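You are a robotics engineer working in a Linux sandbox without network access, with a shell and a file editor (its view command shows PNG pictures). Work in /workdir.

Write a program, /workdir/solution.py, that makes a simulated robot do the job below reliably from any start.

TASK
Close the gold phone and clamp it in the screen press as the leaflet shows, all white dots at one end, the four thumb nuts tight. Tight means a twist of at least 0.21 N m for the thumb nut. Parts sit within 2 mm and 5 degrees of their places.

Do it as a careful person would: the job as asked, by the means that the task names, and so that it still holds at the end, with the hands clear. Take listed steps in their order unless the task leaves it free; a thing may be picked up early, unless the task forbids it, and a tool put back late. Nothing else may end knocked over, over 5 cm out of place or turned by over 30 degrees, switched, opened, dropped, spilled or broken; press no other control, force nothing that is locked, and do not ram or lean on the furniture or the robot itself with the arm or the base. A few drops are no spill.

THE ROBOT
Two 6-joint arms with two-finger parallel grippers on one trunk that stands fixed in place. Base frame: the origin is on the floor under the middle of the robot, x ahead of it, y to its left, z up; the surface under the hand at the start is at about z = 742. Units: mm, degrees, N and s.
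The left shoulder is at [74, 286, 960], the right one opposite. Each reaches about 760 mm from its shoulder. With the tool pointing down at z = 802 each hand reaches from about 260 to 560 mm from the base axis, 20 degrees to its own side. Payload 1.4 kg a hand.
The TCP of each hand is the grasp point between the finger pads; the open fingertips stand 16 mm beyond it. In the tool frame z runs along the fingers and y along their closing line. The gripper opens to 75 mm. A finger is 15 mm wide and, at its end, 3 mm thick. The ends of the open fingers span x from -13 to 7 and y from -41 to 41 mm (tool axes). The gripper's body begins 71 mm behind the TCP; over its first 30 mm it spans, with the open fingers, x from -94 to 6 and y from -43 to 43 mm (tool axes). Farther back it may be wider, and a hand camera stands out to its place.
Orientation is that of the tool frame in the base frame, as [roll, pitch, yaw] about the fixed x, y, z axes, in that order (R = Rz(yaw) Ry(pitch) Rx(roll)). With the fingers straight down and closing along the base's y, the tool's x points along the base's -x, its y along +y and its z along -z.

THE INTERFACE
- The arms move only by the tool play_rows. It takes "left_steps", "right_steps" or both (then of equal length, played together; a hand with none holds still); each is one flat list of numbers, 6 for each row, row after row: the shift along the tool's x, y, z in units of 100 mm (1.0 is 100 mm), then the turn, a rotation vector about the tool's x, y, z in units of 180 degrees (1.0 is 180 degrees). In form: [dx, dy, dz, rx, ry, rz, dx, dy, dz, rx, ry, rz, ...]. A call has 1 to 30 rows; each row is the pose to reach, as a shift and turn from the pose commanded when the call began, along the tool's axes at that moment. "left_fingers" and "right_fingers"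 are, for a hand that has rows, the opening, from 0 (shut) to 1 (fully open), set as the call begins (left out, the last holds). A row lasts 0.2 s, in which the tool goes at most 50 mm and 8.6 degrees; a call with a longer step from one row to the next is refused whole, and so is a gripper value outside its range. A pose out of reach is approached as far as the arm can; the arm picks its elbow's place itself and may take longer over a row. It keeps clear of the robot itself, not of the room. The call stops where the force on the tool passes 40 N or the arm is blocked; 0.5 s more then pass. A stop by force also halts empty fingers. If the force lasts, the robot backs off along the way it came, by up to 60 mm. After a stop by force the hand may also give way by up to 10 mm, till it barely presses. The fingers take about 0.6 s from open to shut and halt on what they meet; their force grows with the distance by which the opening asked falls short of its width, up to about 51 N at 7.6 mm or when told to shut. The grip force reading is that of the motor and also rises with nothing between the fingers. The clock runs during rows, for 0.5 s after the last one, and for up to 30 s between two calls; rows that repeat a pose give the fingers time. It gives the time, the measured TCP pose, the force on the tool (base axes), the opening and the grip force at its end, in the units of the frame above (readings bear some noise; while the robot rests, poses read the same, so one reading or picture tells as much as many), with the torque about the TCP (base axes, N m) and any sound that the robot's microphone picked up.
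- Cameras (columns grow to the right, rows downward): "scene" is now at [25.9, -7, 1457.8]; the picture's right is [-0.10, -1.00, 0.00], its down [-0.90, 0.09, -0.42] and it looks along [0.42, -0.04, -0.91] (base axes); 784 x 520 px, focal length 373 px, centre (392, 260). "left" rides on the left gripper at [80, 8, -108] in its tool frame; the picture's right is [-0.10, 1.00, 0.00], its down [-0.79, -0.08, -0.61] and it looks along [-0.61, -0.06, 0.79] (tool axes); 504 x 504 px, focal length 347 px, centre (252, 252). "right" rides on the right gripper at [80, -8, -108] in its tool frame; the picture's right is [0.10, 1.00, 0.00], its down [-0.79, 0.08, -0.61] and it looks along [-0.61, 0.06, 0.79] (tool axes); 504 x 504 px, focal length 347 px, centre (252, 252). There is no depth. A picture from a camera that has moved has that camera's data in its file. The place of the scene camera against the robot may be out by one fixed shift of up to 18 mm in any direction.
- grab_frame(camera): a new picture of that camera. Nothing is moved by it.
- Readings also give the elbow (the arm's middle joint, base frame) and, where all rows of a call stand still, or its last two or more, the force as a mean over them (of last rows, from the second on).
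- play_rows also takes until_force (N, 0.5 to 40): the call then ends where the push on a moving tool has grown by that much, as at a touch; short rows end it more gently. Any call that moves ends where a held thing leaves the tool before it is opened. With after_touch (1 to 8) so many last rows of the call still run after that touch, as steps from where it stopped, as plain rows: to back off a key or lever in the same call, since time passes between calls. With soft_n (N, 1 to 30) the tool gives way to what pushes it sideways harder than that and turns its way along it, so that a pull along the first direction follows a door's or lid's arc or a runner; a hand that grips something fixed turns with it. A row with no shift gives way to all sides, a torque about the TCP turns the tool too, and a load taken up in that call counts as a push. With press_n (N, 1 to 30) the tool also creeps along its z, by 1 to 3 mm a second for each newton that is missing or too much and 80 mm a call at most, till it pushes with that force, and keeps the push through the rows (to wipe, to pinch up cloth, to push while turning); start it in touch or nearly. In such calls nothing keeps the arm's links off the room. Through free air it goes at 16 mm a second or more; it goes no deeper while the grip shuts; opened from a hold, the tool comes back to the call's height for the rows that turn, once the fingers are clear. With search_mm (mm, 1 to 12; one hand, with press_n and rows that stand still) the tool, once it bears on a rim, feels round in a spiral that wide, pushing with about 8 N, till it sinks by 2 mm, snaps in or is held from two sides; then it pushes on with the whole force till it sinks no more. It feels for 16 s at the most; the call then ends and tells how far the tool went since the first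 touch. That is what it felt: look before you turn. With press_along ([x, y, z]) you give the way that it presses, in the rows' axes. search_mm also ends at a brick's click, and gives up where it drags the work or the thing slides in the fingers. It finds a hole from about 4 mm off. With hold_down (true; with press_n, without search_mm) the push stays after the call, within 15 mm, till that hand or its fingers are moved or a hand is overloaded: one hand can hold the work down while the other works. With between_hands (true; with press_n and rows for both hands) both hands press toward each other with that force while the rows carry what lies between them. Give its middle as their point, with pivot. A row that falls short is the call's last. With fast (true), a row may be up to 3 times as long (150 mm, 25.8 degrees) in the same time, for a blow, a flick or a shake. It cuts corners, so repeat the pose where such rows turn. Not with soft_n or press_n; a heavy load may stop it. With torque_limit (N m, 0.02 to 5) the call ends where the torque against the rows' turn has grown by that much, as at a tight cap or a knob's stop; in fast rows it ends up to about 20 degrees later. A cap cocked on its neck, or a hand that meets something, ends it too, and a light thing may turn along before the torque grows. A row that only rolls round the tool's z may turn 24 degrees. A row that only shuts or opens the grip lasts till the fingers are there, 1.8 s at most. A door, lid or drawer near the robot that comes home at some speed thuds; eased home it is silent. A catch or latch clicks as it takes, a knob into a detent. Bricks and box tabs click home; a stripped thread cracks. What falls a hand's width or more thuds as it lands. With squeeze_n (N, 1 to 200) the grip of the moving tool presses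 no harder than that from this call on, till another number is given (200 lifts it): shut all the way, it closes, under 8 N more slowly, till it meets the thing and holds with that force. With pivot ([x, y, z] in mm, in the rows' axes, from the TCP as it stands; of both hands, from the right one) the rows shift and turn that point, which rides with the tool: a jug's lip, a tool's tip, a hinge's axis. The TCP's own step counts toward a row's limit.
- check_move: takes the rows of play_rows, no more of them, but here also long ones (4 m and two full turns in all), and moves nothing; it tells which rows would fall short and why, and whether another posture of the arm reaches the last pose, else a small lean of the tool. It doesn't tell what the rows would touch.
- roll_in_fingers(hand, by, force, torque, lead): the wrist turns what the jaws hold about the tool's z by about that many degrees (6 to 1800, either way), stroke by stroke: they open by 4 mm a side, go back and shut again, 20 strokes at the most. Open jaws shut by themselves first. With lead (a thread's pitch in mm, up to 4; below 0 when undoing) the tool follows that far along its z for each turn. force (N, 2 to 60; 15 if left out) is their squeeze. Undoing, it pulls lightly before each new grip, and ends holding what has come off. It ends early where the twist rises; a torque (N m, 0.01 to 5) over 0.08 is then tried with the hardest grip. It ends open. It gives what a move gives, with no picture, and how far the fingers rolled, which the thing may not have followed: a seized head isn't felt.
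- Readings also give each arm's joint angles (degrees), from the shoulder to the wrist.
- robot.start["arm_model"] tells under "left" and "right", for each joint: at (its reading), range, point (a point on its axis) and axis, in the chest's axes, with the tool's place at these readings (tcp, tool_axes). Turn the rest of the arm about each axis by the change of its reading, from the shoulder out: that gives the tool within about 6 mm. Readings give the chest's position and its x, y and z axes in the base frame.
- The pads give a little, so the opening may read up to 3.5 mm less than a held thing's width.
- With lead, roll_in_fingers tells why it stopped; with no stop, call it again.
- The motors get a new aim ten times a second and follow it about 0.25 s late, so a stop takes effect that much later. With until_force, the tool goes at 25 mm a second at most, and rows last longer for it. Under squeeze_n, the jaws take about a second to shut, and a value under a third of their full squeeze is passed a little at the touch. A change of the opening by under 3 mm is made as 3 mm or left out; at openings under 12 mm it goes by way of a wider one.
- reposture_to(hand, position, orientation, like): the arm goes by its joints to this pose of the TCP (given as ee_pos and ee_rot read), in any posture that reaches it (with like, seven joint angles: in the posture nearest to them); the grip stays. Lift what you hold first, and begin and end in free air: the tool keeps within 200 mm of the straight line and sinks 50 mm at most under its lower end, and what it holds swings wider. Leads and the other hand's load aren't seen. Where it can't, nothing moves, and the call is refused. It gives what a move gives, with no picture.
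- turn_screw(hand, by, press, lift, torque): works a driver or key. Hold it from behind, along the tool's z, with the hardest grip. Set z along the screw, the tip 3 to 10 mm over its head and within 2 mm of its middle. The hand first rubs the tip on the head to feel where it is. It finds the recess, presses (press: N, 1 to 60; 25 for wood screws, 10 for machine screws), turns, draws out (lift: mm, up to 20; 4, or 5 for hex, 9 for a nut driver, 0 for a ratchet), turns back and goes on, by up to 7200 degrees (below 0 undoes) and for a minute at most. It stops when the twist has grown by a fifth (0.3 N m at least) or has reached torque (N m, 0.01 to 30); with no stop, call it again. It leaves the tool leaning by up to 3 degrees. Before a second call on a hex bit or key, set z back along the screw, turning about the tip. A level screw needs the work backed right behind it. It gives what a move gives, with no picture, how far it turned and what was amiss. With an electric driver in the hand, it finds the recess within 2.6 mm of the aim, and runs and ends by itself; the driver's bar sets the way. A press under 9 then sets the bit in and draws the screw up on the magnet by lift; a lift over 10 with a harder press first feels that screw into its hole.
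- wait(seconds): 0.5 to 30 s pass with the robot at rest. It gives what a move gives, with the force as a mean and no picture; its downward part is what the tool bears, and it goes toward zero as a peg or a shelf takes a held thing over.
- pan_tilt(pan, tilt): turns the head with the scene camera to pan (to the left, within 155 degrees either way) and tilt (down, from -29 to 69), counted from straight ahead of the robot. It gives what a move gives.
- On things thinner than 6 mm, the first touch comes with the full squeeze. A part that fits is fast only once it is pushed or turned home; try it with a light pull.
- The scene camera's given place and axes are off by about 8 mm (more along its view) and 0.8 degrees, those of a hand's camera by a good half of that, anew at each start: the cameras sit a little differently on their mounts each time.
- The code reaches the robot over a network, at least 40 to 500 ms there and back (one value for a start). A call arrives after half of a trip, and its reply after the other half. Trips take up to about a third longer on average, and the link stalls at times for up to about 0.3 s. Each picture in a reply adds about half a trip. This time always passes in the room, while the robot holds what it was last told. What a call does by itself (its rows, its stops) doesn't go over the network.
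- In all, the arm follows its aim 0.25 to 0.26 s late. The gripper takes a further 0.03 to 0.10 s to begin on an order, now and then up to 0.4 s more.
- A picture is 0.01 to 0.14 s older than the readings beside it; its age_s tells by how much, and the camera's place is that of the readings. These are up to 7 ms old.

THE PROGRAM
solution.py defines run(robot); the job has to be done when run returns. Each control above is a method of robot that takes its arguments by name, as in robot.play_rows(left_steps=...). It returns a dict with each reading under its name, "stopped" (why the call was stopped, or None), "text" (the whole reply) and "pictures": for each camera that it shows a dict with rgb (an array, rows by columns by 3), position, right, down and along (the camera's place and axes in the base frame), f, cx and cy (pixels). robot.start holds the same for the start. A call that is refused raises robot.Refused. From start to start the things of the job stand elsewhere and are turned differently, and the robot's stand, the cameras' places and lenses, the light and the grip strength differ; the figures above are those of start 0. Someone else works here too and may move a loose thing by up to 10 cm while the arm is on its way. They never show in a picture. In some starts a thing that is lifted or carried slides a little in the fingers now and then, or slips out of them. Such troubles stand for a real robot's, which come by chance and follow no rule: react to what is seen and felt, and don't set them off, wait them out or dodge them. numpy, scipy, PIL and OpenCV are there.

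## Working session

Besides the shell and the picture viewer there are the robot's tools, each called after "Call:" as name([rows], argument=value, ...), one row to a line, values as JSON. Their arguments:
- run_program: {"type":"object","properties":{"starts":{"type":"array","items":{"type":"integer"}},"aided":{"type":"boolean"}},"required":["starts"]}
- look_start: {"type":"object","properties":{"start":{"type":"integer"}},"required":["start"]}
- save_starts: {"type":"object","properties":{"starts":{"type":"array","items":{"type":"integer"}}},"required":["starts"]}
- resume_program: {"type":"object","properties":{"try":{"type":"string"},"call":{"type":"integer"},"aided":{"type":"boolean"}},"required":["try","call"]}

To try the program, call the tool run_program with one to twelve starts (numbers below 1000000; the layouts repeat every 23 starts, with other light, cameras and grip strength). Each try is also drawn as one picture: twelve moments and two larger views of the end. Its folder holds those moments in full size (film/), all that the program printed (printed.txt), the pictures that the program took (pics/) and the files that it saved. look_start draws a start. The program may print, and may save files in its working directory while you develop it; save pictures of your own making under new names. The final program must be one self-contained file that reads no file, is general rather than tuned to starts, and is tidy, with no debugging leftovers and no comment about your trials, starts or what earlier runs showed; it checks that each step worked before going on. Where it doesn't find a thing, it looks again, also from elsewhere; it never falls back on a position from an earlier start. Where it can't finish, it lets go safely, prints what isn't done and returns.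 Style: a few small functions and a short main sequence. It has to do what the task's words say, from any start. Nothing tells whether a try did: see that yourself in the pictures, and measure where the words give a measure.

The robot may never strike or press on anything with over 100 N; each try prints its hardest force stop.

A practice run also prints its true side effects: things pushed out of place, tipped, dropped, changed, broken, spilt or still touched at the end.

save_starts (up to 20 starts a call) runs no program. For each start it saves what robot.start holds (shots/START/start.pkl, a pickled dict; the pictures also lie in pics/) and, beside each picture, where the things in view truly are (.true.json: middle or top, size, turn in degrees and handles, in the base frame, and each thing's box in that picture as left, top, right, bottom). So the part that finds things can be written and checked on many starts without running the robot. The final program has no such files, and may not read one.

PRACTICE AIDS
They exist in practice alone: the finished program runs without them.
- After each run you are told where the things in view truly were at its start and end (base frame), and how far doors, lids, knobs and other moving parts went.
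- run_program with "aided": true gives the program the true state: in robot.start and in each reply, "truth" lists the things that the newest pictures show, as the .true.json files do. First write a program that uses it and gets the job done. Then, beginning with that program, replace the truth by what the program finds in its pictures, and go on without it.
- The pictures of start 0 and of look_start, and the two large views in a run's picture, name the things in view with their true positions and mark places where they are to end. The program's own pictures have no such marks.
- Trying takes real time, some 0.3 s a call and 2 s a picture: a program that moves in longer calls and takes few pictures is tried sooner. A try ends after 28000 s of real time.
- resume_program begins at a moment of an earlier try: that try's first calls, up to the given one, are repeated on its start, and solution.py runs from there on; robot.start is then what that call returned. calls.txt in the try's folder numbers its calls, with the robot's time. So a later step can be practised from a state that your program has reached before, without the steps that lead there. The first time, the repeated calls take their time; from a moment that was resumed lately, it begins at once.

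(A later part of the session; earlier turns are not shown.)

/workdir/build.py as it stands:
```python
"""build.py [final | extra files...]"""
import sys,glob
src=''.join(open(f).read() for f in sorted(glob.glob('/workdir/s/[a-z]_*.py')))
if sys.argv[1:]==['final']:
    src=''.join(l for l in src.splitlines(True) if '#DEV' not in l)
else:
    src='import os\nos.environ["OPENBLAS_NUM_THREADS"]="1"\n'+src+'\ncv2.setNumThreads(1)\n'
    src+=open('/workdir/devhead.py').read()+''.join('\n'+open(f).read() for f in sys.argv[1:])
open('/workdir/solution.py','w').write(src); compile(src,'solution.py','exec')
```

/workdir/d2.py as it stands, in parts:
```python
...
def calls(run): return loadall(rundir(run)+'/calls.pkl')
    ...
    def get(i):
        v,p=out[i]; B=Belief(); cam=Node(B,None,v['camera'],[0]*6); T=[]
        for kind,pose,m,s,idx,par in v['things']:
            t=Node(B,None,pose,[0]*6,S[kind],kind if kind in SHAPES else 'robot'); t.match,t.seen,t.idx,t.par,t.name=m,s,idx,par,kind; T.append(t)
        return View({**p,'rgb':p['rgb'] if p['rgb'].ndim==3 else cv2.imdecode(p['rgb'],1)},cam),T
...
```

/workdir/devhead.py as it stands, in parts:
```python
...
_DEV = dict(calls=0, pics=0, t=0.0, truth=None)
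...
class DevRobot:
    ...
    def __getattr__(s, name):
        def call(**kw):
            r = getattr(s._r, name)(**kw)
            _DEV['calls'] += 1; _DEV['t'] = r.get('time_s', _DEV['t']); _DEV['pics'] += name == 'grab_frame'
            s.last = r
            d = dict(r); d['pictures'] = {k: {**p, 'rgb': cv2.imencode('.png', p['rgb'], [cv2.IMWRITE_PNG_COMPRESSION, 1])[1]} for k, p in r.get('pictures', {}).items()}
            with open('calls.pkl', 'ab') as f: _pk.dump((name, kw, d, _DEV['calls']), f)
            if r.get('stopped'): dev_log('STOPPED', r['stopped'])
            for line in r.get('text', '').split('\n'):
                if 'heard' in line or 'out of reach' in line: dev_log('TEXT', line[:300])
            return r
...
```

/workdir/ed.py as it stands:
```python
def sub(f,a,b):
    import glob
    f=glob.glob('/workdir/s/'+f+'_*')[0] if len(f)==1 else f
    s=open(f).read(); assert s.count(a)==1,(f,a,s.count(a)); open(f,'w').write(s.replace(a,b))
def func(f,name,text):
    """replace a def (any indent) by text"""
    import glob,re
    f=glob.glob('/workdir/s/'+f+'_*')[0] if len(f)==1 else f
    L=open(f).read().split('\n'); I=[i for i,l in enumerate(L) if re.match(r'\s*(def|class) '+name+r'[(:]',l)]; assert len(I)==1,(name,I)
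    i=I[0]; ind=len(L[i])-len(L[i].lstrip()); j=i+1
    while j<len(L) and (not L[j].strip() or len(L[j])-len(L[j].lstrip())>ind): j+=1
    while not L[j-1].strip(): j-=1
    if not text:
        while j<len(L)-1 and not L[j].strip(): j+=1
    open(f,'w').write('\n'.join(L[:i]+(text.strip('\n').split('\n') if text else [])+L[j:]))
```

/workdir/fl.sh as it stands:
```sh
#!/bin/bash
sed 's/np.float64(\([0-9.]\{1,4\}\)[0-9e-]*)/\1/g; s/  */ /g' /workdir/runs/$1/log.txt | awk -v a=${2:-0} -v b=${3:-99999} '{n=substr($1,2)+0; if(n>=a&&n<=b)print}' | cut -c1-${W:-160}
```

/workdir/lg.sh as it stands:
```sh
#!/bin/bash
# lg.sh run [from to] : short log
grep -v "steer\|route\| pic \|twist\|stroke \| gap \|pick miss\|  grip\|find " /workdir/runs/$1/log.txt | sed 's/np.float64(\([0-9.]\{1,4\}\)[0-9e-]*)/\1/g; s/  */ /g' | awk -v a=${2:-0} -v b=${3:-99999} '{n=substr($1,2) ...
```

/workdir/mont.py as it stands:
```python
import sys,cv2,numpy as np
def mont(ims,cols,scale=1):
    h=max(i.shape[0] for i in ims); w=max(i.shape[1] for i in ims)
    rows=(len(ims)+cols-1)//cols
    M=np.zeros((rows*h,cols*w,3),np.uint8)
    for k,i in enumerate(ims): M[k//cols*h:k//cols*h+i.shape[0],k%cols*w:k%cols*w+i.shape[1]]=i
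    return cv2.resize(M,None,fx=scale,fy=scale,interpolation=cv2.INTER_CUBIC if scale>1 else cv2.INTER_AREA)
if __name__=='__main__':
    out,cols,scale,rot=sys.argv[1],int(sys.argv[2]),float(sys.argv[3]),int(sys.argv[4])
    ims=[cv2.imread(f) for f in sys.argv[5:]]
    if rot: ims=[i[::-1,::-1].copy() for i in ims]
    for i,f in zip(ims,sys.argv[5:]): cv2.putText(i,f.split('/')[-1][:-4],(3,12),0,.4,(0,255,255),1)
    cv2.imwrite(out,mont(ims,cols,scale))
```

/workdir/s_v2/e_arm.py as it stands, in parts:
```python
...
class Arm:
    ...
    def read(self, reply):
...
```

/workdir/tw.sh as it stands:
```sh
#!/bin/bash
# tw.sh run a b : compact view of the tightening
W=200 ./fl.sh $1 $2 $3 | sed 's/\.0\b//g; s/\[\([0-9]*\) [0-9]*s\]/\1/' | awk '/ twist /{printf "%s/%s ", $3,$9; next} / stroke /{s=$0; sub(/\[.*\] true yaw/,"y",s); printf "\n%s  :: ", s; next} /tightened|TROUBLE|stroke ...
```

```bash
cd /workdir && python3 - <<'E'
from ed import *
sub('devhead.py',"""        def call(**kw):
""","""        def call(**kw):
            if _os.path.exists('/workdir/STOP') or _os.path.exists('STOP') or _DEV['t'] > float(open('/workdir/limit.txt').read()): raise RuntimeError('dev cut-off')
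""")
E
echo 2300 > limit.txt
python3 build.py; echo "/workdir/runs/023_start1/mark_289.pkl 1" > resume.txt; ls runs/023_start1 | head -30; du -sh runs; df -h /workdir | tail -1
```

```text
calls.pkl
calls.txt
film
film.png
log.txt
mark_112.pkl
mark_136.pkl
mark_159.pkl
mark_175.pkl
mark_189.pkl
mark_233.pkl
mark_255.pkl
mark_28.pkl
mark_289.pkl
mark_315.pkl
mark_362.pkl
mark_367.pkl
mark_395.pkl
mark_426.pkl
mark_429.pkl
mark_439.pkl
mark_478.pkl
mark_515.pkl
mark_545.pkl
mark_59.pkl
mark_591.pkl
mark_600.pkl
mark_636.pkl
mark_644.pkl
mark_655.pkl
1.5G	runs
/dev/vda        252G  3.0G   79G   4% /
```

Call:
resume_program(try="023_start1", call=289, aided=true)

```text
start 1: the program ran to its end; ended at 1790 s after 874 calls; force stops 0; side effects: none; picture: runs/026_start1/film.png
truly, at the start (base frame, mm): screen press base middle [533.0, 276.0, 770.0], turned -10.0 degrees; pressing pad middle [270.0, 258.0, 744.0], turned -46.0 degrees; open gold phone middle [654.0, 180.0, 745.0], turned 45.0 degrees; small logic board middle [415.0, 37.0, 744.0], turned -52.0 degrees; narrow silver battery middle [476.0, 98.0, 744.0], turned 18.0 degrees; small phone screen middle [718.0, 117.0, 751.0], turned 45.0 degrees; pressing pad middle [388.0, 175.0, 744.0], turned -51.0 degrees; press plate middle [403.0, 410.0, 756.0], turned 45.0 degrees; thumb nut middle [527.0, 46.0, 749.0], turned 100.0 degrees; thumb nut middle [634.0, 54.0, 749.0], turned -8.0 degrees; thumb nut middle [574.0, -47.0, 749.0], turned -21.0 degrees; thumb nut middle [283.0, 338.0, 749.0], turned -47.0 degrees; shield can middle [194.0, 392.0, 744.0], turned -45.0 degrees; tablet main board middle [223.0, 470.0, 751.0], turned -45.0 degrees; tablet battery middle [325.0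, 516.0, 745.0], turned -45.0 degrees; tablet battery middle [269.0, 573.0, 745.0], turned -45.0 degrees
truly, at the end (base frame, mm): screen press base middle [533.0, 276.0, 770.0], turned -11.0 degrees; pressing pad middle [533.0, 276.0, 760.0], turned -11.0 degrees; press plate middle [533.0, 277.0, 791.0], turned -10.0 degrees; thumb nut middle [612.0, 307.0, 790.0], turned 23.0 degrees; thumb nut middle [596.0, 218.0, 790.0], turned -148.0 degrees; thumb nut middle [471.0, 333.0, 790.0], turned -9.0 degrees; thumb nut middle [454.0, 245.0, 790.0], turned -82.0 degrees; shield can middle [194.0, 392.0, 744.0], turned -45.0 degrees; tablet main board middle [223.0, 470.0, 751.0], turned -45.0 degrees; tablet battery middle [325.0, 516.0, 745.0], turned -45.0 degrees; tablet battery middle [269.0, 573.0, 745.0], turned -45.0 degrees; small camera middle [-7.0, 516.0, 745.0], turned -45.0 degrees; open tablet middle [127.0, 679.0, 755.0], turned -45.0 degrees
Stopped: the nuts do not stay tight. Not done: tightening the nuts
```

```bash
cd /workdir; ./lg.sh 026_start1 | grep -v misfit | head -70; python3 nplot.py 026_start1 500 2>&1 | tail -3
```

```text
[289 451s] plan nut left direct off -6 az 165 lean 24 0.19 0.26 0.49 [-30. 56. 59. 41. -5. -10.] [ 0. 56. 47. 52. -3. -3.]
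[302 470s] held [ 0.68 0.15 0.23 0.06 -0.07 -0.26] 1.00
[321 494s] MARK nut
[321 494s] strokes 0.10 left 19 32.00
[366 614s] behind 0.24 0.86
[367 617s] MARK run down
[367 617s] plan nut left direct off -0 az 105 lean 0 0.01 0.01 0.02 [ -2. 16. 131. 33. -1. 77.] [-14. 38. 79. 62. -0. 72.]
[372 625s] second look [0.0] [0.0]
[372 625s] TROUBLE the nut is not where it was
[372 625s] MARK trouble
[379 636s] plan nut left direct off -2 az 180 lean 8 0.01 0.01 0.02 [ -1. 22. 120. 29. -0. 6.] [-9. 37. 80. 54. -0. 3.]
[389 650s] held [0.38 0.19 0.94 0.3 0.13 0.13] 0.83
[408 674s] MARK nut
[408 674s] strokes 0.04 left 31 8.00
[435 756s] behind -0.03 0.75
[436 758s] MARK run down
[436 758s] plan nut left direct off -7 az 150 lean 32 0.40 0.01 1.30 [-35. 73. 27. 47. -1. -0.] [ 7. 23. 108. 18. 8. 16.]
[439 763s] TROUBLE the nut is not where it was
[439 763s] MARK trouble
[446 776s] plan nut left direct off -7 az 150 lean 32 0.40 0.01 1.33 [-34. 73. 26. 47. 1. 4.] [ 7. 23. 107. 18. 8. 16.]
[449 784s] TROUBLE the nut is not where it was
[449 784s] MARK trouble
[456 796s] plan nut left direct off -7 az 150 lean 32 0.41 0.01 1.43 [-34. 74. 25. 48. 4. 7.] [ 7. 23. 107. 18. 8. 16.]
[471 820s] held [ 3.3 0.2 1.73 -0.23 -0.19 0. ] 0.89
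[518 877s] MARK nut
[518 877s] strokes 0.04 left 31 8.00
[551 967s] behind 0.05 0.74
[552 970s] MARK run down
[552 970s] plan nut left direct off -9 az 150 lean 40 0.76 0.23 1.49 [-22. 65. 46. 28. 7. 9.] [-9. 41. 81. 17. 0. 2.]
[563 985s] held [ 0.06 0.22 0.91 -0.29 -0.04 0.17] 0.95
[586 1013s] MARK nut
[586 1013s] strokes 0.09 left 19 24.00
[589 1018s] second look [0.96, 0.63] [0.96, 0.70]
[631 1130s] behind 0.98 0.92
[632 1132s] MARK run down
[632 1132s] strokes 0.25 left 7 24.00
[646 1150s] tightened 14.21 0.11 25.20
[647 1152s] MARK tight
[647 1152s] strokes 0.20 left 7 8.00
[659 1168s] tightened 14.20 0.06 25.00
[660 1170s] MARK tight
[660 1170s] strokes 0.20 left 7 8.00
[674 1186s] tightened 14.52 0.21 25.20
[675 1188s] MARK tight
[675 1188s] strokes 0.24 left 7 24.00
[677 1191s] second look [0.91, 0.49] [0.92, 0.45]
[690 1206s] tightened 13.61 0.30 25.20
[691 1208s] MARK tight
[691 1208s] strokes 0.22 left 8 24.00
[708 1228s] tightened 22.62 0.09 25.20
[709 1230s] MARK tight
[709 1230s] strokes 0.17 left 8 8.00
[725 1248s] tightened 20.10 0.42 25.90
[726 1250s] MARK tight
[726 1250s] strokes 0.17 left 8 8.00
[746 1272s] tightened 16.26 0.53 25.70
[747 1274s] MARK tight
[747 1274s] strokes 0.21 left 8 24.00
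[749 1276s] second look [0.94, 0.52] [0.94, 0.50]
[768 1298s] tightened 19.69 0.43 25.00
[769 1300s] MARK tight
[769 1300s] strokes 0.19 left 9 24.00
[795 1332s] tightened 29.42 0.13 25.00
[796 1333s] MARK tight
[796 1333s] strokes 0.15 left 9 8.00
[808 1348s] tightened 3.92 0.48 26.20
[809 1350s] MARK tight
[809 1350s] strokes 0.15 left 9 8.00
[824 1368s] tightened 2.40 0.50 25.40
[825 1370s] MARK tight
```

```bash
cd /workdir && ./tw.sh 026_start1 0 9999 | cut -c1-260 | grep -v strokes | head -120
```

```text
327 stroke 135.00 135.97 27.40 0.08 y -17 z 797 [790, 805] plate [533, 275] -11 [777, 805]  :: 
331 stroke 135.00 272.00 27.10 0.09 y -152 z 797 [789, 805] plate [533, 275] -11 [777, 805]  :: 
333 stroke 135.00 407.75 26.90 0.11 y 75 z 797 [789, 804] plate [533, 275] -11 [777, 805]  :: 
335 stroke 135.00 543.58 25.20 0.06 y -45 z 796 [789, 804] plate [533, 275] -11 [777, 805]  :: 
339 stroke 135.00 679.44 25.40 0.10 y -179 z 796 [788, 803] plate [533, 275] -11 [777, 805]  :: 
341 stroke 135.00 815.40 25.40 0.10 y 45 z 795 [788, 803] plate [533, 275] -11 [777, 805]  :: 
343 stroke 135.00 951.12 25.20 0.10 y -90 z 795 [787, 802] plate [533, 275] -11 [777, 805]  :: 
345 stroke 135.00 1086.89 25.20 0.10 y 135 z 794 [787, 802] plate [533, 275] -11 [777, 805]  :: 
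347 stroke 135.00 1222.56 25.40 0.10 y 0 z 794 [786, 801] plate [533, 275] -11 [777, 805]  :: 
349 stroke 135.00 1358.67 25.40 0.07 y -135 z 793 [786, 801] plate [533, 275] -11 [777, 805]  :: 
351 stroke 135.00 1494.64 25.40 0.09 y 90 z 793 [785, 800] plate [533, 275] -11 [777, 805]  :: 
353 stroke 135.00 1630.36 25.40 0.07 y -44 z 792 [785, 800] plate [533, 275] -11 [777, 805]  :: 
355 stroke 135.00 1766.33 25.20 0.10 y -180 z 792 [784, 799] plate [533, 275] -11 [777, 805]  :: 
359 stroke 135.00 1902.25 25.20 0.05 y 45 z 791 [784, 799] plate [534, 275] -11 [777, 805]  :: 
363 stroke 135.00 2038.28 25.70 0.09 y -89 z 791 [783, 798] plate [534, 275] -11 [777, 805]  :: 
365 stroke 106.72 2145.67 25.20 0.05 y 163 z 791 [783, 798] plate [534, 275] -11 [777, 805]  :: 
372 TROUBLE the nut is not where it was
414 stroke 225.00 225.56 25.40 0.12 y 83 z 797 [790, 805] plate [534, 275] -11 [777, 805]  :: 
416 stroke 225.00 451.31 25.70 0.10 y -144 z 796 [789, 804] plate [534, 275] -11 [777, 805]  :: 
418 stroke 225.00 677.25 25.70 0.09 y -9 z 796 [788, 803] plate [534, 275] -11 [777, 805]  :: 
420 stroke 225.00 903.10 25.70 0.09 y 126 z 795 [787, 802] plate [534, 275] -11 [777, 805]  :: 
423 stroke 225.00 1128.86 25.40 0.10 y -99 z 794 [787, 802] plate [534, 275] -11 [777, 805]  :: 
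426 stroke 225.00 1354.61 25.40 0.07 y 37 z 793 [786, 801] plate [534, 275] -11 [777, 805]  :: 
428 stroke 225.00 1580.54 25.70 0.09 y 171 z 792 [785, 800] plate [534, 275] -11 [777, 805]  :: 
430 stroke 225.00 1806.21 25.70 0.08 y -54 z 792 [784, 799] plate [534, 275] -11 [777, 805]  :: 
432 stroke 225.00 2031.97 25.70 0.08 y 81 z 791 [783, 798] plate [534, 275] -11 [777, 805]  :: 
434 stroke 113.03 2145.76 25.70 0.12 y -31 z 791 [783, 798] plate [534, 275] -11 [777, 805]  :: 
439 TROUBLE the nut is not where it was
449 TROUBLE the nut is not where it was
523 stroke 225.00 225.58 25.70 0.08 y 139 z 797 [790, 805] plate [534, 275] -11 [777, 805]  :: 
526 stroke 225.00 451.08 25.40 0.12 y -86 z 796 [789, 804] plate [534, 275] -11 [777, 805]  :: 
529 stroke 225.00 676.96 25.40 0.10 y 49 z 796 [788, 803] plate [534, 275] -11 [777, 805]  :: 
532 stroke 225.00 902.63 25.40 0.08 y -176 z 795 [787, 802] plate [534, 275] -11 [777, 805]  :: 
535 stroke 225.00 1128.16 25.70 0.05 y -41 z 794 [786, 802] plate [534, 275] -11 [777, 805]  :: 
538 stroke 225.00 1353.74 25.40 0.04 y 94 z 793 [786, 801] plate [534, 275] -11 [777, 805]  :: 
541 stroke 225.00 1579.28 25.40 0.09 y -131 z 792 [785, 800] plate [534, 275] -11 [777, 805]  :: 
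544 stroke 225.00 1805.08 25.40 0.08 y 4 z 792 [784, 799] plate [534, 275] -11 [777, 805]  :: 
547 stroke 225.00 2030.72 25.40 0.07 y 139 z 791 [783, 798] plate [534, 275] -11 [777, 805]  :: 
550 stroke 114.28 2145.74 25.40 0.14 y 25 z 790 [783, 798] plate [534, 275] -11 [777, 805]  :: 
591 stroke 135.00 135.71 27.60 0.07 y -123 z 797 [790, 805] plate [534, 275] -11 [777, 805]  :: 
593 stroke 135.00 271.54 27.40 0.08 y 101 z 797 [789, 805] plate [534, 275] -11 [777, 805]  :: 
595 stroke 135.00 407.53 27.40 0.11 y -35 z 797 [789, 804] plate [534, 275] -11 [777, 805]  :: 
601 stroke 135.00 543.49 27.10 0.07 y -171 z 796 [789, 804] plate [534, 275] -11 [777, 805]  :: 
603 stroke 135.00 679.16 27.40 0.07 y 53 z 796 [788, 803] plate [534, 275] -11 [777, 805]  :: 
606 stroke 135.00 814.82 27.40 0.07 y -83 z 795 [788, 803] plate [533, 275] -11 [777, 805]  :: 
608 stroke 135.00 950.74 26.90 0.06 y 139 z 795 [787, 802] plate [533, 275] -11 [777, 805]  :: 
610 stroke 135.00 1086.56 26.60 0.07 y 1 z 794 [787, 802] plate [533, 275] -11 [777, 805]  :: 
612 stroke 135.00 1222.13 25.20 0.08 y -143 z 794 [786, 801] plate [533, 275] -11 [777, 805]  :: 
614 stroke 135.00 1357.78 25.40 0.10 y 81 z 793 [786, 801] plate [533, 275] -11 [777, 805]  :: 
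616 stroke 135.00 1493.44 25.40 0.11 y -54 z 793 [785, 800] plate [533, 275] -11 [777, 805]  :: 
619 stroke 135.00 1628.89 25.40 0.09 y 171 z 792 [785, 800] plate [533, 275] -11 [777, 805]  :: 
624 stroke 135.00 1764.68 25.70 0.08 y 36 z 792 [784, 799] plate [533, 276] -10 [777, 805]  :: 
626 stroke 135.00 1900.53 25.40 0.09 y -99 z 791 [784, 799] plate [533, 276] -10 [777, 805]  :: 
628 stroke 135.00 2036.34 25.20 0.01 y 126 z 791 [783, 798] plate [533, 276] -10 [777, 805]  :: 
630 stroke 108.66 2145.30 25.40 0.18 y 18 z 790 [783, 798] plate [532, 276] -10 [777, 805]  :: 
646 tightened 14.21 0.11 25.20
659 tightened 14.20 0.06 25.00
674 tightened 14.52 0.21 25.20
690 tightened 13.61 0.30 25.20
708 tightened 22.62 0.09 25.20
725 tightened 20.10 0.42 25.90
746 tightened 16.26 0.53 25.70
768 tightened 19.69 0.43 25.00
795 tightened 29.42 0.13 25.00
808 tightened 3.92 0.48 26.20
824 tightened 2.40 0.50 25.40
839 tightened 6.60 0.55 25.00
862 tightened 13.32 0.54 25.90
872 tightened 0.99 0.51 25.90
889 tightened 15.89 0.61 25.20
912 tightened 30.67 0.49 25.20
947 tightened 61.29 0.14 25.00
960 tightened 0.60 0.54 25.90
972 tightened 7.30 0.51 25.20
1000 tightened 36.71 0.56 25.20
1007 tightened 0.43 0.48 25.20
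1020 tightened 0.60 0.55 25.20
1030 tightened 7.22 0.52 25.00
1056 tightened 37.07 0.57 25.20
1071 tightened 2.52 0.50 25.20
1082 tightened 1.42 0.57 25.20
1093 tightened 7.93 0.49 25.00
1105 tightened 10.63 0.53 24.70
1119 tightened 2.20 0.50 25.00
1129 tightened 1.20 0.56 25.20
1142 tightened 8.29 0.49 25.20
1158 tightened 17.85 0.57 26.40
```

View /workdir/pics/m.png

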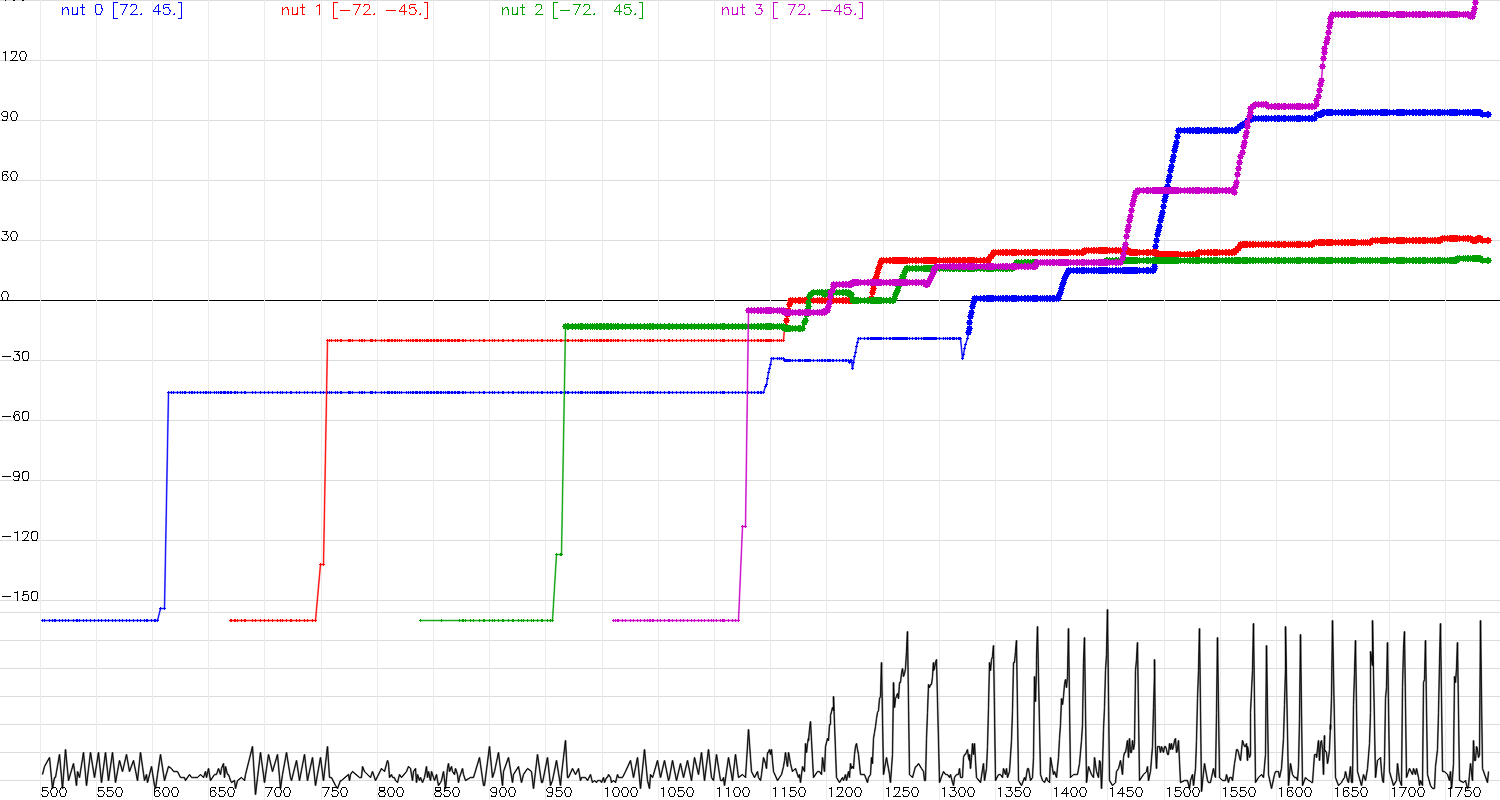

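```bash
cd /workdir && cat nplot.py; W=200 ./fl.sh 026_start1 632 1200 | grep "twist\|tightened\|strokes" | awk '/ twist /{printf "%s/%s ", $4,$10; next} /tightened/{print " => " $0}' | cut -c1-420
```

```text
"""nplot.py run t0 : nut angles (rel. 2160) and torque over time"""
from d2 import *
run=sys.argv[1]; t0=float(sys.argv[2]); st={}; S={k:[] for k in range(4)}; Q=[]; P=[]
C=sum((calls(r) for r in run.split(',')),[]); tl=-1
for nm,kw,r,n in C:
    T=r.get('truth') or []
    if 'time_s' not in r: continue
    for t in T:
        if t['name']=='screen press base': B=shift(*t['centre'][:2],742)@turn(Z,t['yaw']); by=t['yaw']; P.append((r['time_s'],by))
    for t in T:
        if t['name']=='thumb nut':
            p=apply(inv(B),t['centre']); d=norm(STUDS[[0,2,1,3]]-p[:2],axis=1); k=d.argmin(); y=t['yaw']-by
            if d.min()<4 and t['foot_top_z'][0]<792:
                if k not in st: st[k]=[y,0]
                st[k][1]+=(st[k][0]-y+100)%360-100; st[k][0]=y; S[k].append((r['time_s'],st[k][1]-2160,t['centre'][2]))
    if 'left_torque' in r: Q.append((r['time_s'],max(r['left_torque'][2],r['right_torque'][2])))
t1=float(sys.argv[3]) if len(sys.argv)>3 else Q[-1][0]; W,H=1500,800; im=np.full((H,W,3),255,np.uint8)
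X_=lambda t:int((t-t0)/(t1-t0)*(W-50)+40); Y_=lambda a:int(300-a*2)
for a in range(-150,151,30): cv2.line(im,(0,Y_(a)),(W,Y_(a)),(220,220,220) if a else (0,0,0)); cv2.putText(im,str(a),(0,Y_(a)),0,.45,(0,0,0))
for q in (0,.1,.2,.3,.4,.5,.6): cv2.line(im,(0,int(780-q*280)),(W,int(780-q*280)),(220,220,220))
for t in range(int(t0//50*50),int(t1),50): cv2.putText(im,str(t),(X_(t),H-4),0,.45,(0,0,0)); cv2.line(im,(X_(t),0),(X_(t),H),(235,235,235))
for k,c in enumerate([(255,0,0),(0,0,255),(0,160,0),(200,0,200)]):
    p=np.array([(X_(t),Y_(max(a,-160))) for t,a,z in S[k] if t0<t<t1])
    if len(p):
        cv2.polylines(im,[p],False,c,1,cv2.LINE_AA)
        for (t,a,z) in S[k]:
            if t0<t<t1: cv2.circle(im,(X_(t),Y_(max(a,-160))),3 if z<=790 else 1,c,-1)
    cv2.putText(im,'nut %d %s'%(k,STUDS[[0,2,1,3]][k]),(60+k*220,14),0,.5,c)
cv2.polylines(im,[np.array([(X_(t),int(780-q*280)) for t,q in Q if t0<t<t1])],False,(0,0,0),1,cv2.LINE_AA)
cv2.imwrite('/workdir/pics/m.png',im)
0.04/159 0.10/156 0.10/153 0.11/151 0.09/149 0.11/146  => [646 1150s] tightened 14.21 0.11 25.20
0.10/-39 0.07/-42 0.05/-45 0.10/-47 0.08/-50 0.06/-52  => [659 1168s] tightened 14.20 0.06 25.00
0.13/21 0.10/18 0.13/16 0.15/14 0.14/12 0.18/9 0.21/8  => [674 1186s] tightened 14.52 0.21 25.20
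0.15/17 0.14/15 0.20/13 0.20/10 0.23/8 0.26/7 0.25/5 0.30/4  => [690 1206s] tightened 13.61 0.30 25.20
0.06/146 0.04/146 0.05/150 0.04/147 0.09/144 0.12/142 0.13/139 0.11/137 0.09/135  => [708 1228s] tightened 22.62 0.09 25.20
0.08/-53 0.06/-56 0.15/-58 0.17/-61 0.19/-63 0.22/-64 0.24/-66 0.25/-68 0.29/-69 0.30/-71 0.42/-72  => [725 1248s] tightened 20.10 0.42 25.90
0.35/11 0.26/10 0.29/8 0.30/7 0.31/6 0.29/4 0.35/3 0.35/2 0.38/1 0.40/-1 0.37/-1 0.38/-3 0.40/-4 0.46/-5 0.53/-5  => [746 1272s] tightened 16.26 0.53 25.70
-0.13/3 0.00/4 0.15/4 0.24/4 0.34/3 0.33/2 0.34/1 0.34/0 0.37/-1 0.42/-2 0.39/-3 0.40/-4 0.42/-4 0.43/-5  => [768 1298s] tightened 19.69 0.43 25.00
0.08/143 0.09/140 0.09/138 0.11/135 0.08/132 0.07/130 0.09/127 0.04/124 0.08/122 0.13/119 0.09/117 0.13/115  => [795 1332s] tightened 29.42 0.13 25.00
0.26/-72 0.42/-73 0.39/-74 0.43/-74 0.44/-75 0.48/-76  => [808 1348s] tightened 3.92 0.48 26.20
0.25/-5 0.42/-6 0.42/-6 0.46/-7 0.50/-8  => [824 1368s] tightened 2.40 0.50 25.40
0.08/-5 0.37/-5 0.28/-5 0.40/-6 0.43/-7 0.55/-7  => [839 1388s] tightened 6.60 0.55 25.00
0.15/113 0.20/112 0.29/110 0.27/108 0.30/107 0.34/105 0.36/104 0.33/103 0.37/102 0.54/101  => [862 1415s] tightened 13.32 0.54 25.90
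0.20/-76 0.42/-76 0.51/-77  => [872 1429s] tightened 0.99 0.51 25.90
0.07/-8 0.06/-8 -0.15/-8 0.05/-8 0.18/-8 0.26/-8 0.39/-8 0.45/-9 0.61/-9  => [889 1450s] tightened 15.89 0.61 25.20
0.08/-11 0.10/-14 0.10/-16 0.12/-20 0.14/-23 0.08/-25 0.15/-28 0.10/-30 0.10/-33 0.14/-36 0.11/-38 0.13/-40 0.39/-42 0.43/-42 0.49/-43  => [912 1476s] tightened 30.67 0.49 25.20
0.26/101 0.37/100 0.43/99 0.11/89 0.04/86 0.12/83 0.12/81 0.12/79 0.10/76 0.12/74 0.11/72 0.10/69 0.12/66 0.12/64 0.11/62 0.09/59 0.09/56 0.13/54 0.11/51 0.13/49 0.11/46 0.12/44 0.14/41 0.15/39 0.10/37 0.11/34 0.14/31  => [947 1513s] tightened 61.29 0.14 25.00
0.29/-75 0.39/-76 0.54/-76  => [960 1531s] tightened 0.60 0.54 25.90
-0.10/-9 0.01/-9 0.24/-9 0.51/-9  => [972 1547s] tightened 7.30 0.51 25.20
0.11/-47 0.11/-51 0.10/-54 0.08/-57 0.07/-60 0.14/-62 0.13/-65 0.12/-67 0.12/-70 0.13/-72 0.07/-75 0.12/-77 0.08/-80 0.09/-82 0.24/-84 0.39/-85 0.56/-85  => [1000 1579s] tightened 36.71 0.56 25.20
0.48/25  => [1007 1591s] tightened 0.43 0.48 25.20
0.27/-80 0.40/-80 0.55/-80  => [1020 1608s] tightened 0.60 0.55 25.20
-0.14/-9 0.05/-9 0.22/-9 0.52/-9  => [1030 1621s] tightened 7.22 0.52 25.00
0.08/-88 0.14/-90 0.07/-93 0.13/-96 0.14/-98 0.11/-105 0.02/-109 0.16/-112 0.11/-114 0.10/-117 0.06/-119 0.08/-122 0.11/-125 0.20/-127 0.18/-129 0.30/-130 0.57/-131  => [1056 1650s] tightened 37.07 0.57 25.20
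0.27/22 0.38/22 0.50/22  => [1071 1670s] tightened 2.52 0.50 25.20
0.24/-81 0.46/-81 0.41/-82 0.57/-82  => [1082 1686s] tightened 1.42 0.57 25.20
-0.11/-9 0.07/-9 0.29/-9 0.33/-9 0.49/-9  => [1093 1699s] tightened 7.93 0.49 25.00
-0.06/-131 -0.08/-131 -0.02/-131 0.33/-131 0.47/-131 0.53/-131  => [1105 1714s] tightened 10.63 0.53 24.70
0.35/22 0.36/22 0.50/22  => [1119 1732s] tightened 2.20 0.50 25.00
0.24/-82 0.42/-82 0.56/-82  => [1129 1746s] tightened 1.20 0.56 25.20
-0.13/-9 0.06/-9 0.37/-9 0.35/-9 0.40/-9 0.49/-10  => [1142 1761s] tightened 8.29 0.49 25.20
0.14/-132 0.07/-134 0.07/-137 0.12/-140 0.11/-143 0.08/-146 0.09/-148 0.57/-149  => [1158 1781s] tightened 17.85 0.57 26.40
```

```bash
cd /workdir && cat d2.py | head -40; python3 - <<'E' 2>&1 | tail -60
from d2 import *
last=None
for nm,kw,r,n in calls('026_start1'):
    if r.get('heard'): print(n,r['time_s'],r['heard'])
    T=r.get('truth') or []
    if n>630:
        s=[(t['name'][:5],t['centre'],t['foot_top_z'],t.get('tilt')) for t in T if t['name'] in('thumb nut','press plate')]
        s2=[(a[2],a[1][2],a[3]) for a in s]
        if s2!=last and len(s)==5: print(n,round(r['time_s']),s2); last=s2
print([t for t in T if t['name'] in ('thumb nut','press plate','screen press base')][:3])
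print(r.keys())
E
```

```text
import json,pickle,glob,time,sys,os
from mont import mont
for _f in sorted(glob.glob('/workdir/s/[a-y]_*.py')): exec(compile(open(_f).read(),_f,'exec'))
np.set_printoptions(precision=2,suppress=True,linewidth=200)
def campose(p):
    U,_,V=np.linalg.svd(np.stack([p['right'],p['down'],p['along']],1)); return from_axes(U@V,p['position'])
def draw(view,things,wanted=None,scale=2,crop=None):
    im=cv2.resize(view.rgb[:,:,::-1].astype(np.uint8),None,fx=scale,fy=scale,interpolation=cv2.INTER_CUBIC)
    E=Edges(view,things,wanted or [t for t in things if len(t.shape.samples)],1,3)
    if len(E.owner):
      off,q=E.nearest(np.zeros(len(E.owner)),1)
      for p,o,qq in zip((E.pixels+.5)*scale,off,q):
        cv2.circle(im,(int(p[0]),int(p[1])),0 if scale<3 else 1,(0,255,0) if abs(o)<1.3 and qq>.5 else (255,0,255),-1)
    if crop: im=im[int(crop[2]*scale):int(crop[3]*scale),int(crop[0]*scale):int(crop[1]*scale)].copy()
    return im
def truth_of(things):
    return [(t['name'].split()[-1],shift(*t['centre'][:2],t['foot_top_z'][0])@turn(Z,t['yaw'])) for t in things if 'tablet' not in t['name'] and t['name'].split()[-1] in SHAPES]
def loadall(f):
    out=[]
    with open(f,'rb') as h:
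        while True:
            try: out.append(pickle.load(h))
            except Exception: return out
def rundir(run): return sorted(glob.glob(f'/workdir/runs/{run}*'))[0] if not os.path.isdir(f'/workdir/runs/{run}') else f'/workdir/runs/{run}'
def calls(run): return loadall(rundir(run)+'/calls.pkl')
def dev_log(*a): print(*['%.2f'%x if isinstance(x,float) else x for x in a])
def dev_view(*a): pass
def dev_mark(*a): pass
def static(run):
    """views of a run: {pic no: (view, things)} as the program believed after the picture"""
    C={c[3]:c for c in calls(run)}; out={}
    S=dict(SHAPES,palm=PALM,deck=DECK,**{'f1':FINGERS[1],'f-1':FINGERS[-1]})
    for v in loadall(rundir(run)+'/views.pkl'):
        k=v['call']
        while C[k][0]!='grab_frame': k-=1
        out[v['pic']]=(v,list(C[k][2]['pictures'].values())[0])
    def get(i):
        v,p=out[i]; B=Belief(); cam=Node(B,None,v['camera'],[0]*6); T=[]
        for kind,pose,m,s,idx,par in v['things']:
            t=Node(B,None,pose,[0]*6,S[kind],kind if kind in SHAPES else 'robot'); t.match,t.seen,t.idx,t.par,t.name=m,s,idx,par,kind; T.append(t)
Traceback (most recent call last):
  File "<stdin>", line 9, in <module>
KeyError: 'time_s'
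```

```bash
cd /workdir && python3 - <<'E' 2>&1 | tail -40
from d2 import *
last=None
for nm,kw,r,n in calls('026_start1'):
    if 'time_s' not in r: continue
    if r.get('heard'): print(n,r['time_s'],r['heard'])
    T=r.get('truth') or []
    if n>630:
        s=[(t['name'][:5],t['centre'],t['foot_top_z'],t.get('tilt')) for t in T if t['name'] in('thumb nut','press plate')]
        s2=[(a[2],a[1][2],a[3]) for a in s]
        if s2!=last and len(s)==5: print(n,round(r['time_s']),s2); last=s2; TT=T
print([t for t in TT if t['name'] in ('thumb nut','press plate','screen press base')][:3])
print(r.keys())
E
```

```text
632 1132 [([777.0, 805.0], 791.0, 0), ([783.0, 798.0], 791.0, 0), ([783.0, 798.0], 790.0, 0), ([783.0, 798.0], 790.0, 0), ([783.0, 798.0], 791.0, 0)]
653 1162 [([777.0, 805.0], 791.0, 0), ([783.0, 798.0], 791.0, 0), ([783.0, 798.0], 790.0, 0), ([783.0, 798.0], 790.0, 0), ([783.0, 798.0], 790.0, 0)]
788 1326 [([777.0, 805.0], 791.0, 0), ([783.0, 798.0], 790.0, 0), ([783.0, 798.0], 790.0, 0), ([783.0, 798.0], 790.0, 0), ([783.0, 798.0], 790.0, 0)]
1045 1640 [([776.0, 805.0], 791.0, 0), ([783.0, 798.0], 790.0, 0), ([783.0, 798.0], 790.0, 0), ([783.0, 798.0], 790.0, 0), ([783.0, 798.0], 790.0, 0)]
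1047 1642 [([776.0, 805.0], 791.0, 0), ([783.0, 798.0], 790.0, 0), ([782.0, 798.0], 790.0, 0), ([783.0, 798.0], 790.0, 0), ([783.0, 798.0], 790.0, 0)]
1050 1645 [([776.0, 805.0], 791.0, 0), ([783.0, 798.0], 790.0, 0), ([782.0, 797.0], 790.0, 0), ([783.0, 798.0], 790.0, 0), ([783.0, 798.0], 790.0, 0)]
1057 1652 [([777.0, 805.0], 791.0, 0), ([783.0, 798.0], 790.0, 0), ([783.0, 798.0], 790.0, 0), ([783.0, 798.0], 790.0, 0), ([783.0, 798.0], 790.0, 0)]
1149 1773 [([776.0, 805.0], 791.0, 0), ([783.0, 798.0], 790.0, 0), ([782.0, 797.0], 790.0, 0), ([783.0, 798.0], 790.0, 0), ([783.0, 798.0], 790.0, 0)]
1159 1783 [([777.0, 805.0], 791.0, 0), ([783.0, 798.0], 790.0, 0), ([783.0, 798.0], 790.0, 0), ([783.0, 798.0], 790.0, 0), ([783.0, 798.0], 790.0, 0)]
[{'name': 'screen press base', 'centre': [533.0, 276.0, 770.0], 'size': [180.0, 122.0, 55.0], 'yaw': -11.0, 'tilt': 0, 'foot_top_z': [742.0, 797.0]}, {'name': 'press plate', 'centre': [533.0, 277.0, 791.0], 'size': [168.0, 112.0, 28.0], 'yaw': -10.0, 'tilt': 0, 'foot_top_z': [777.0, 805.0]}, {'name': 'thumb nut', 'centre': [612.0, 307.0, 790.0], 'size': [28.0, 28.0, 15.0], 'yaw': 23.0, 'tilt': 0, 'foot_top_z': [783.0, 798.0]}]
dict_keys(['stopped', 'text', 'taken', 'truth', 'pictures'])
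```

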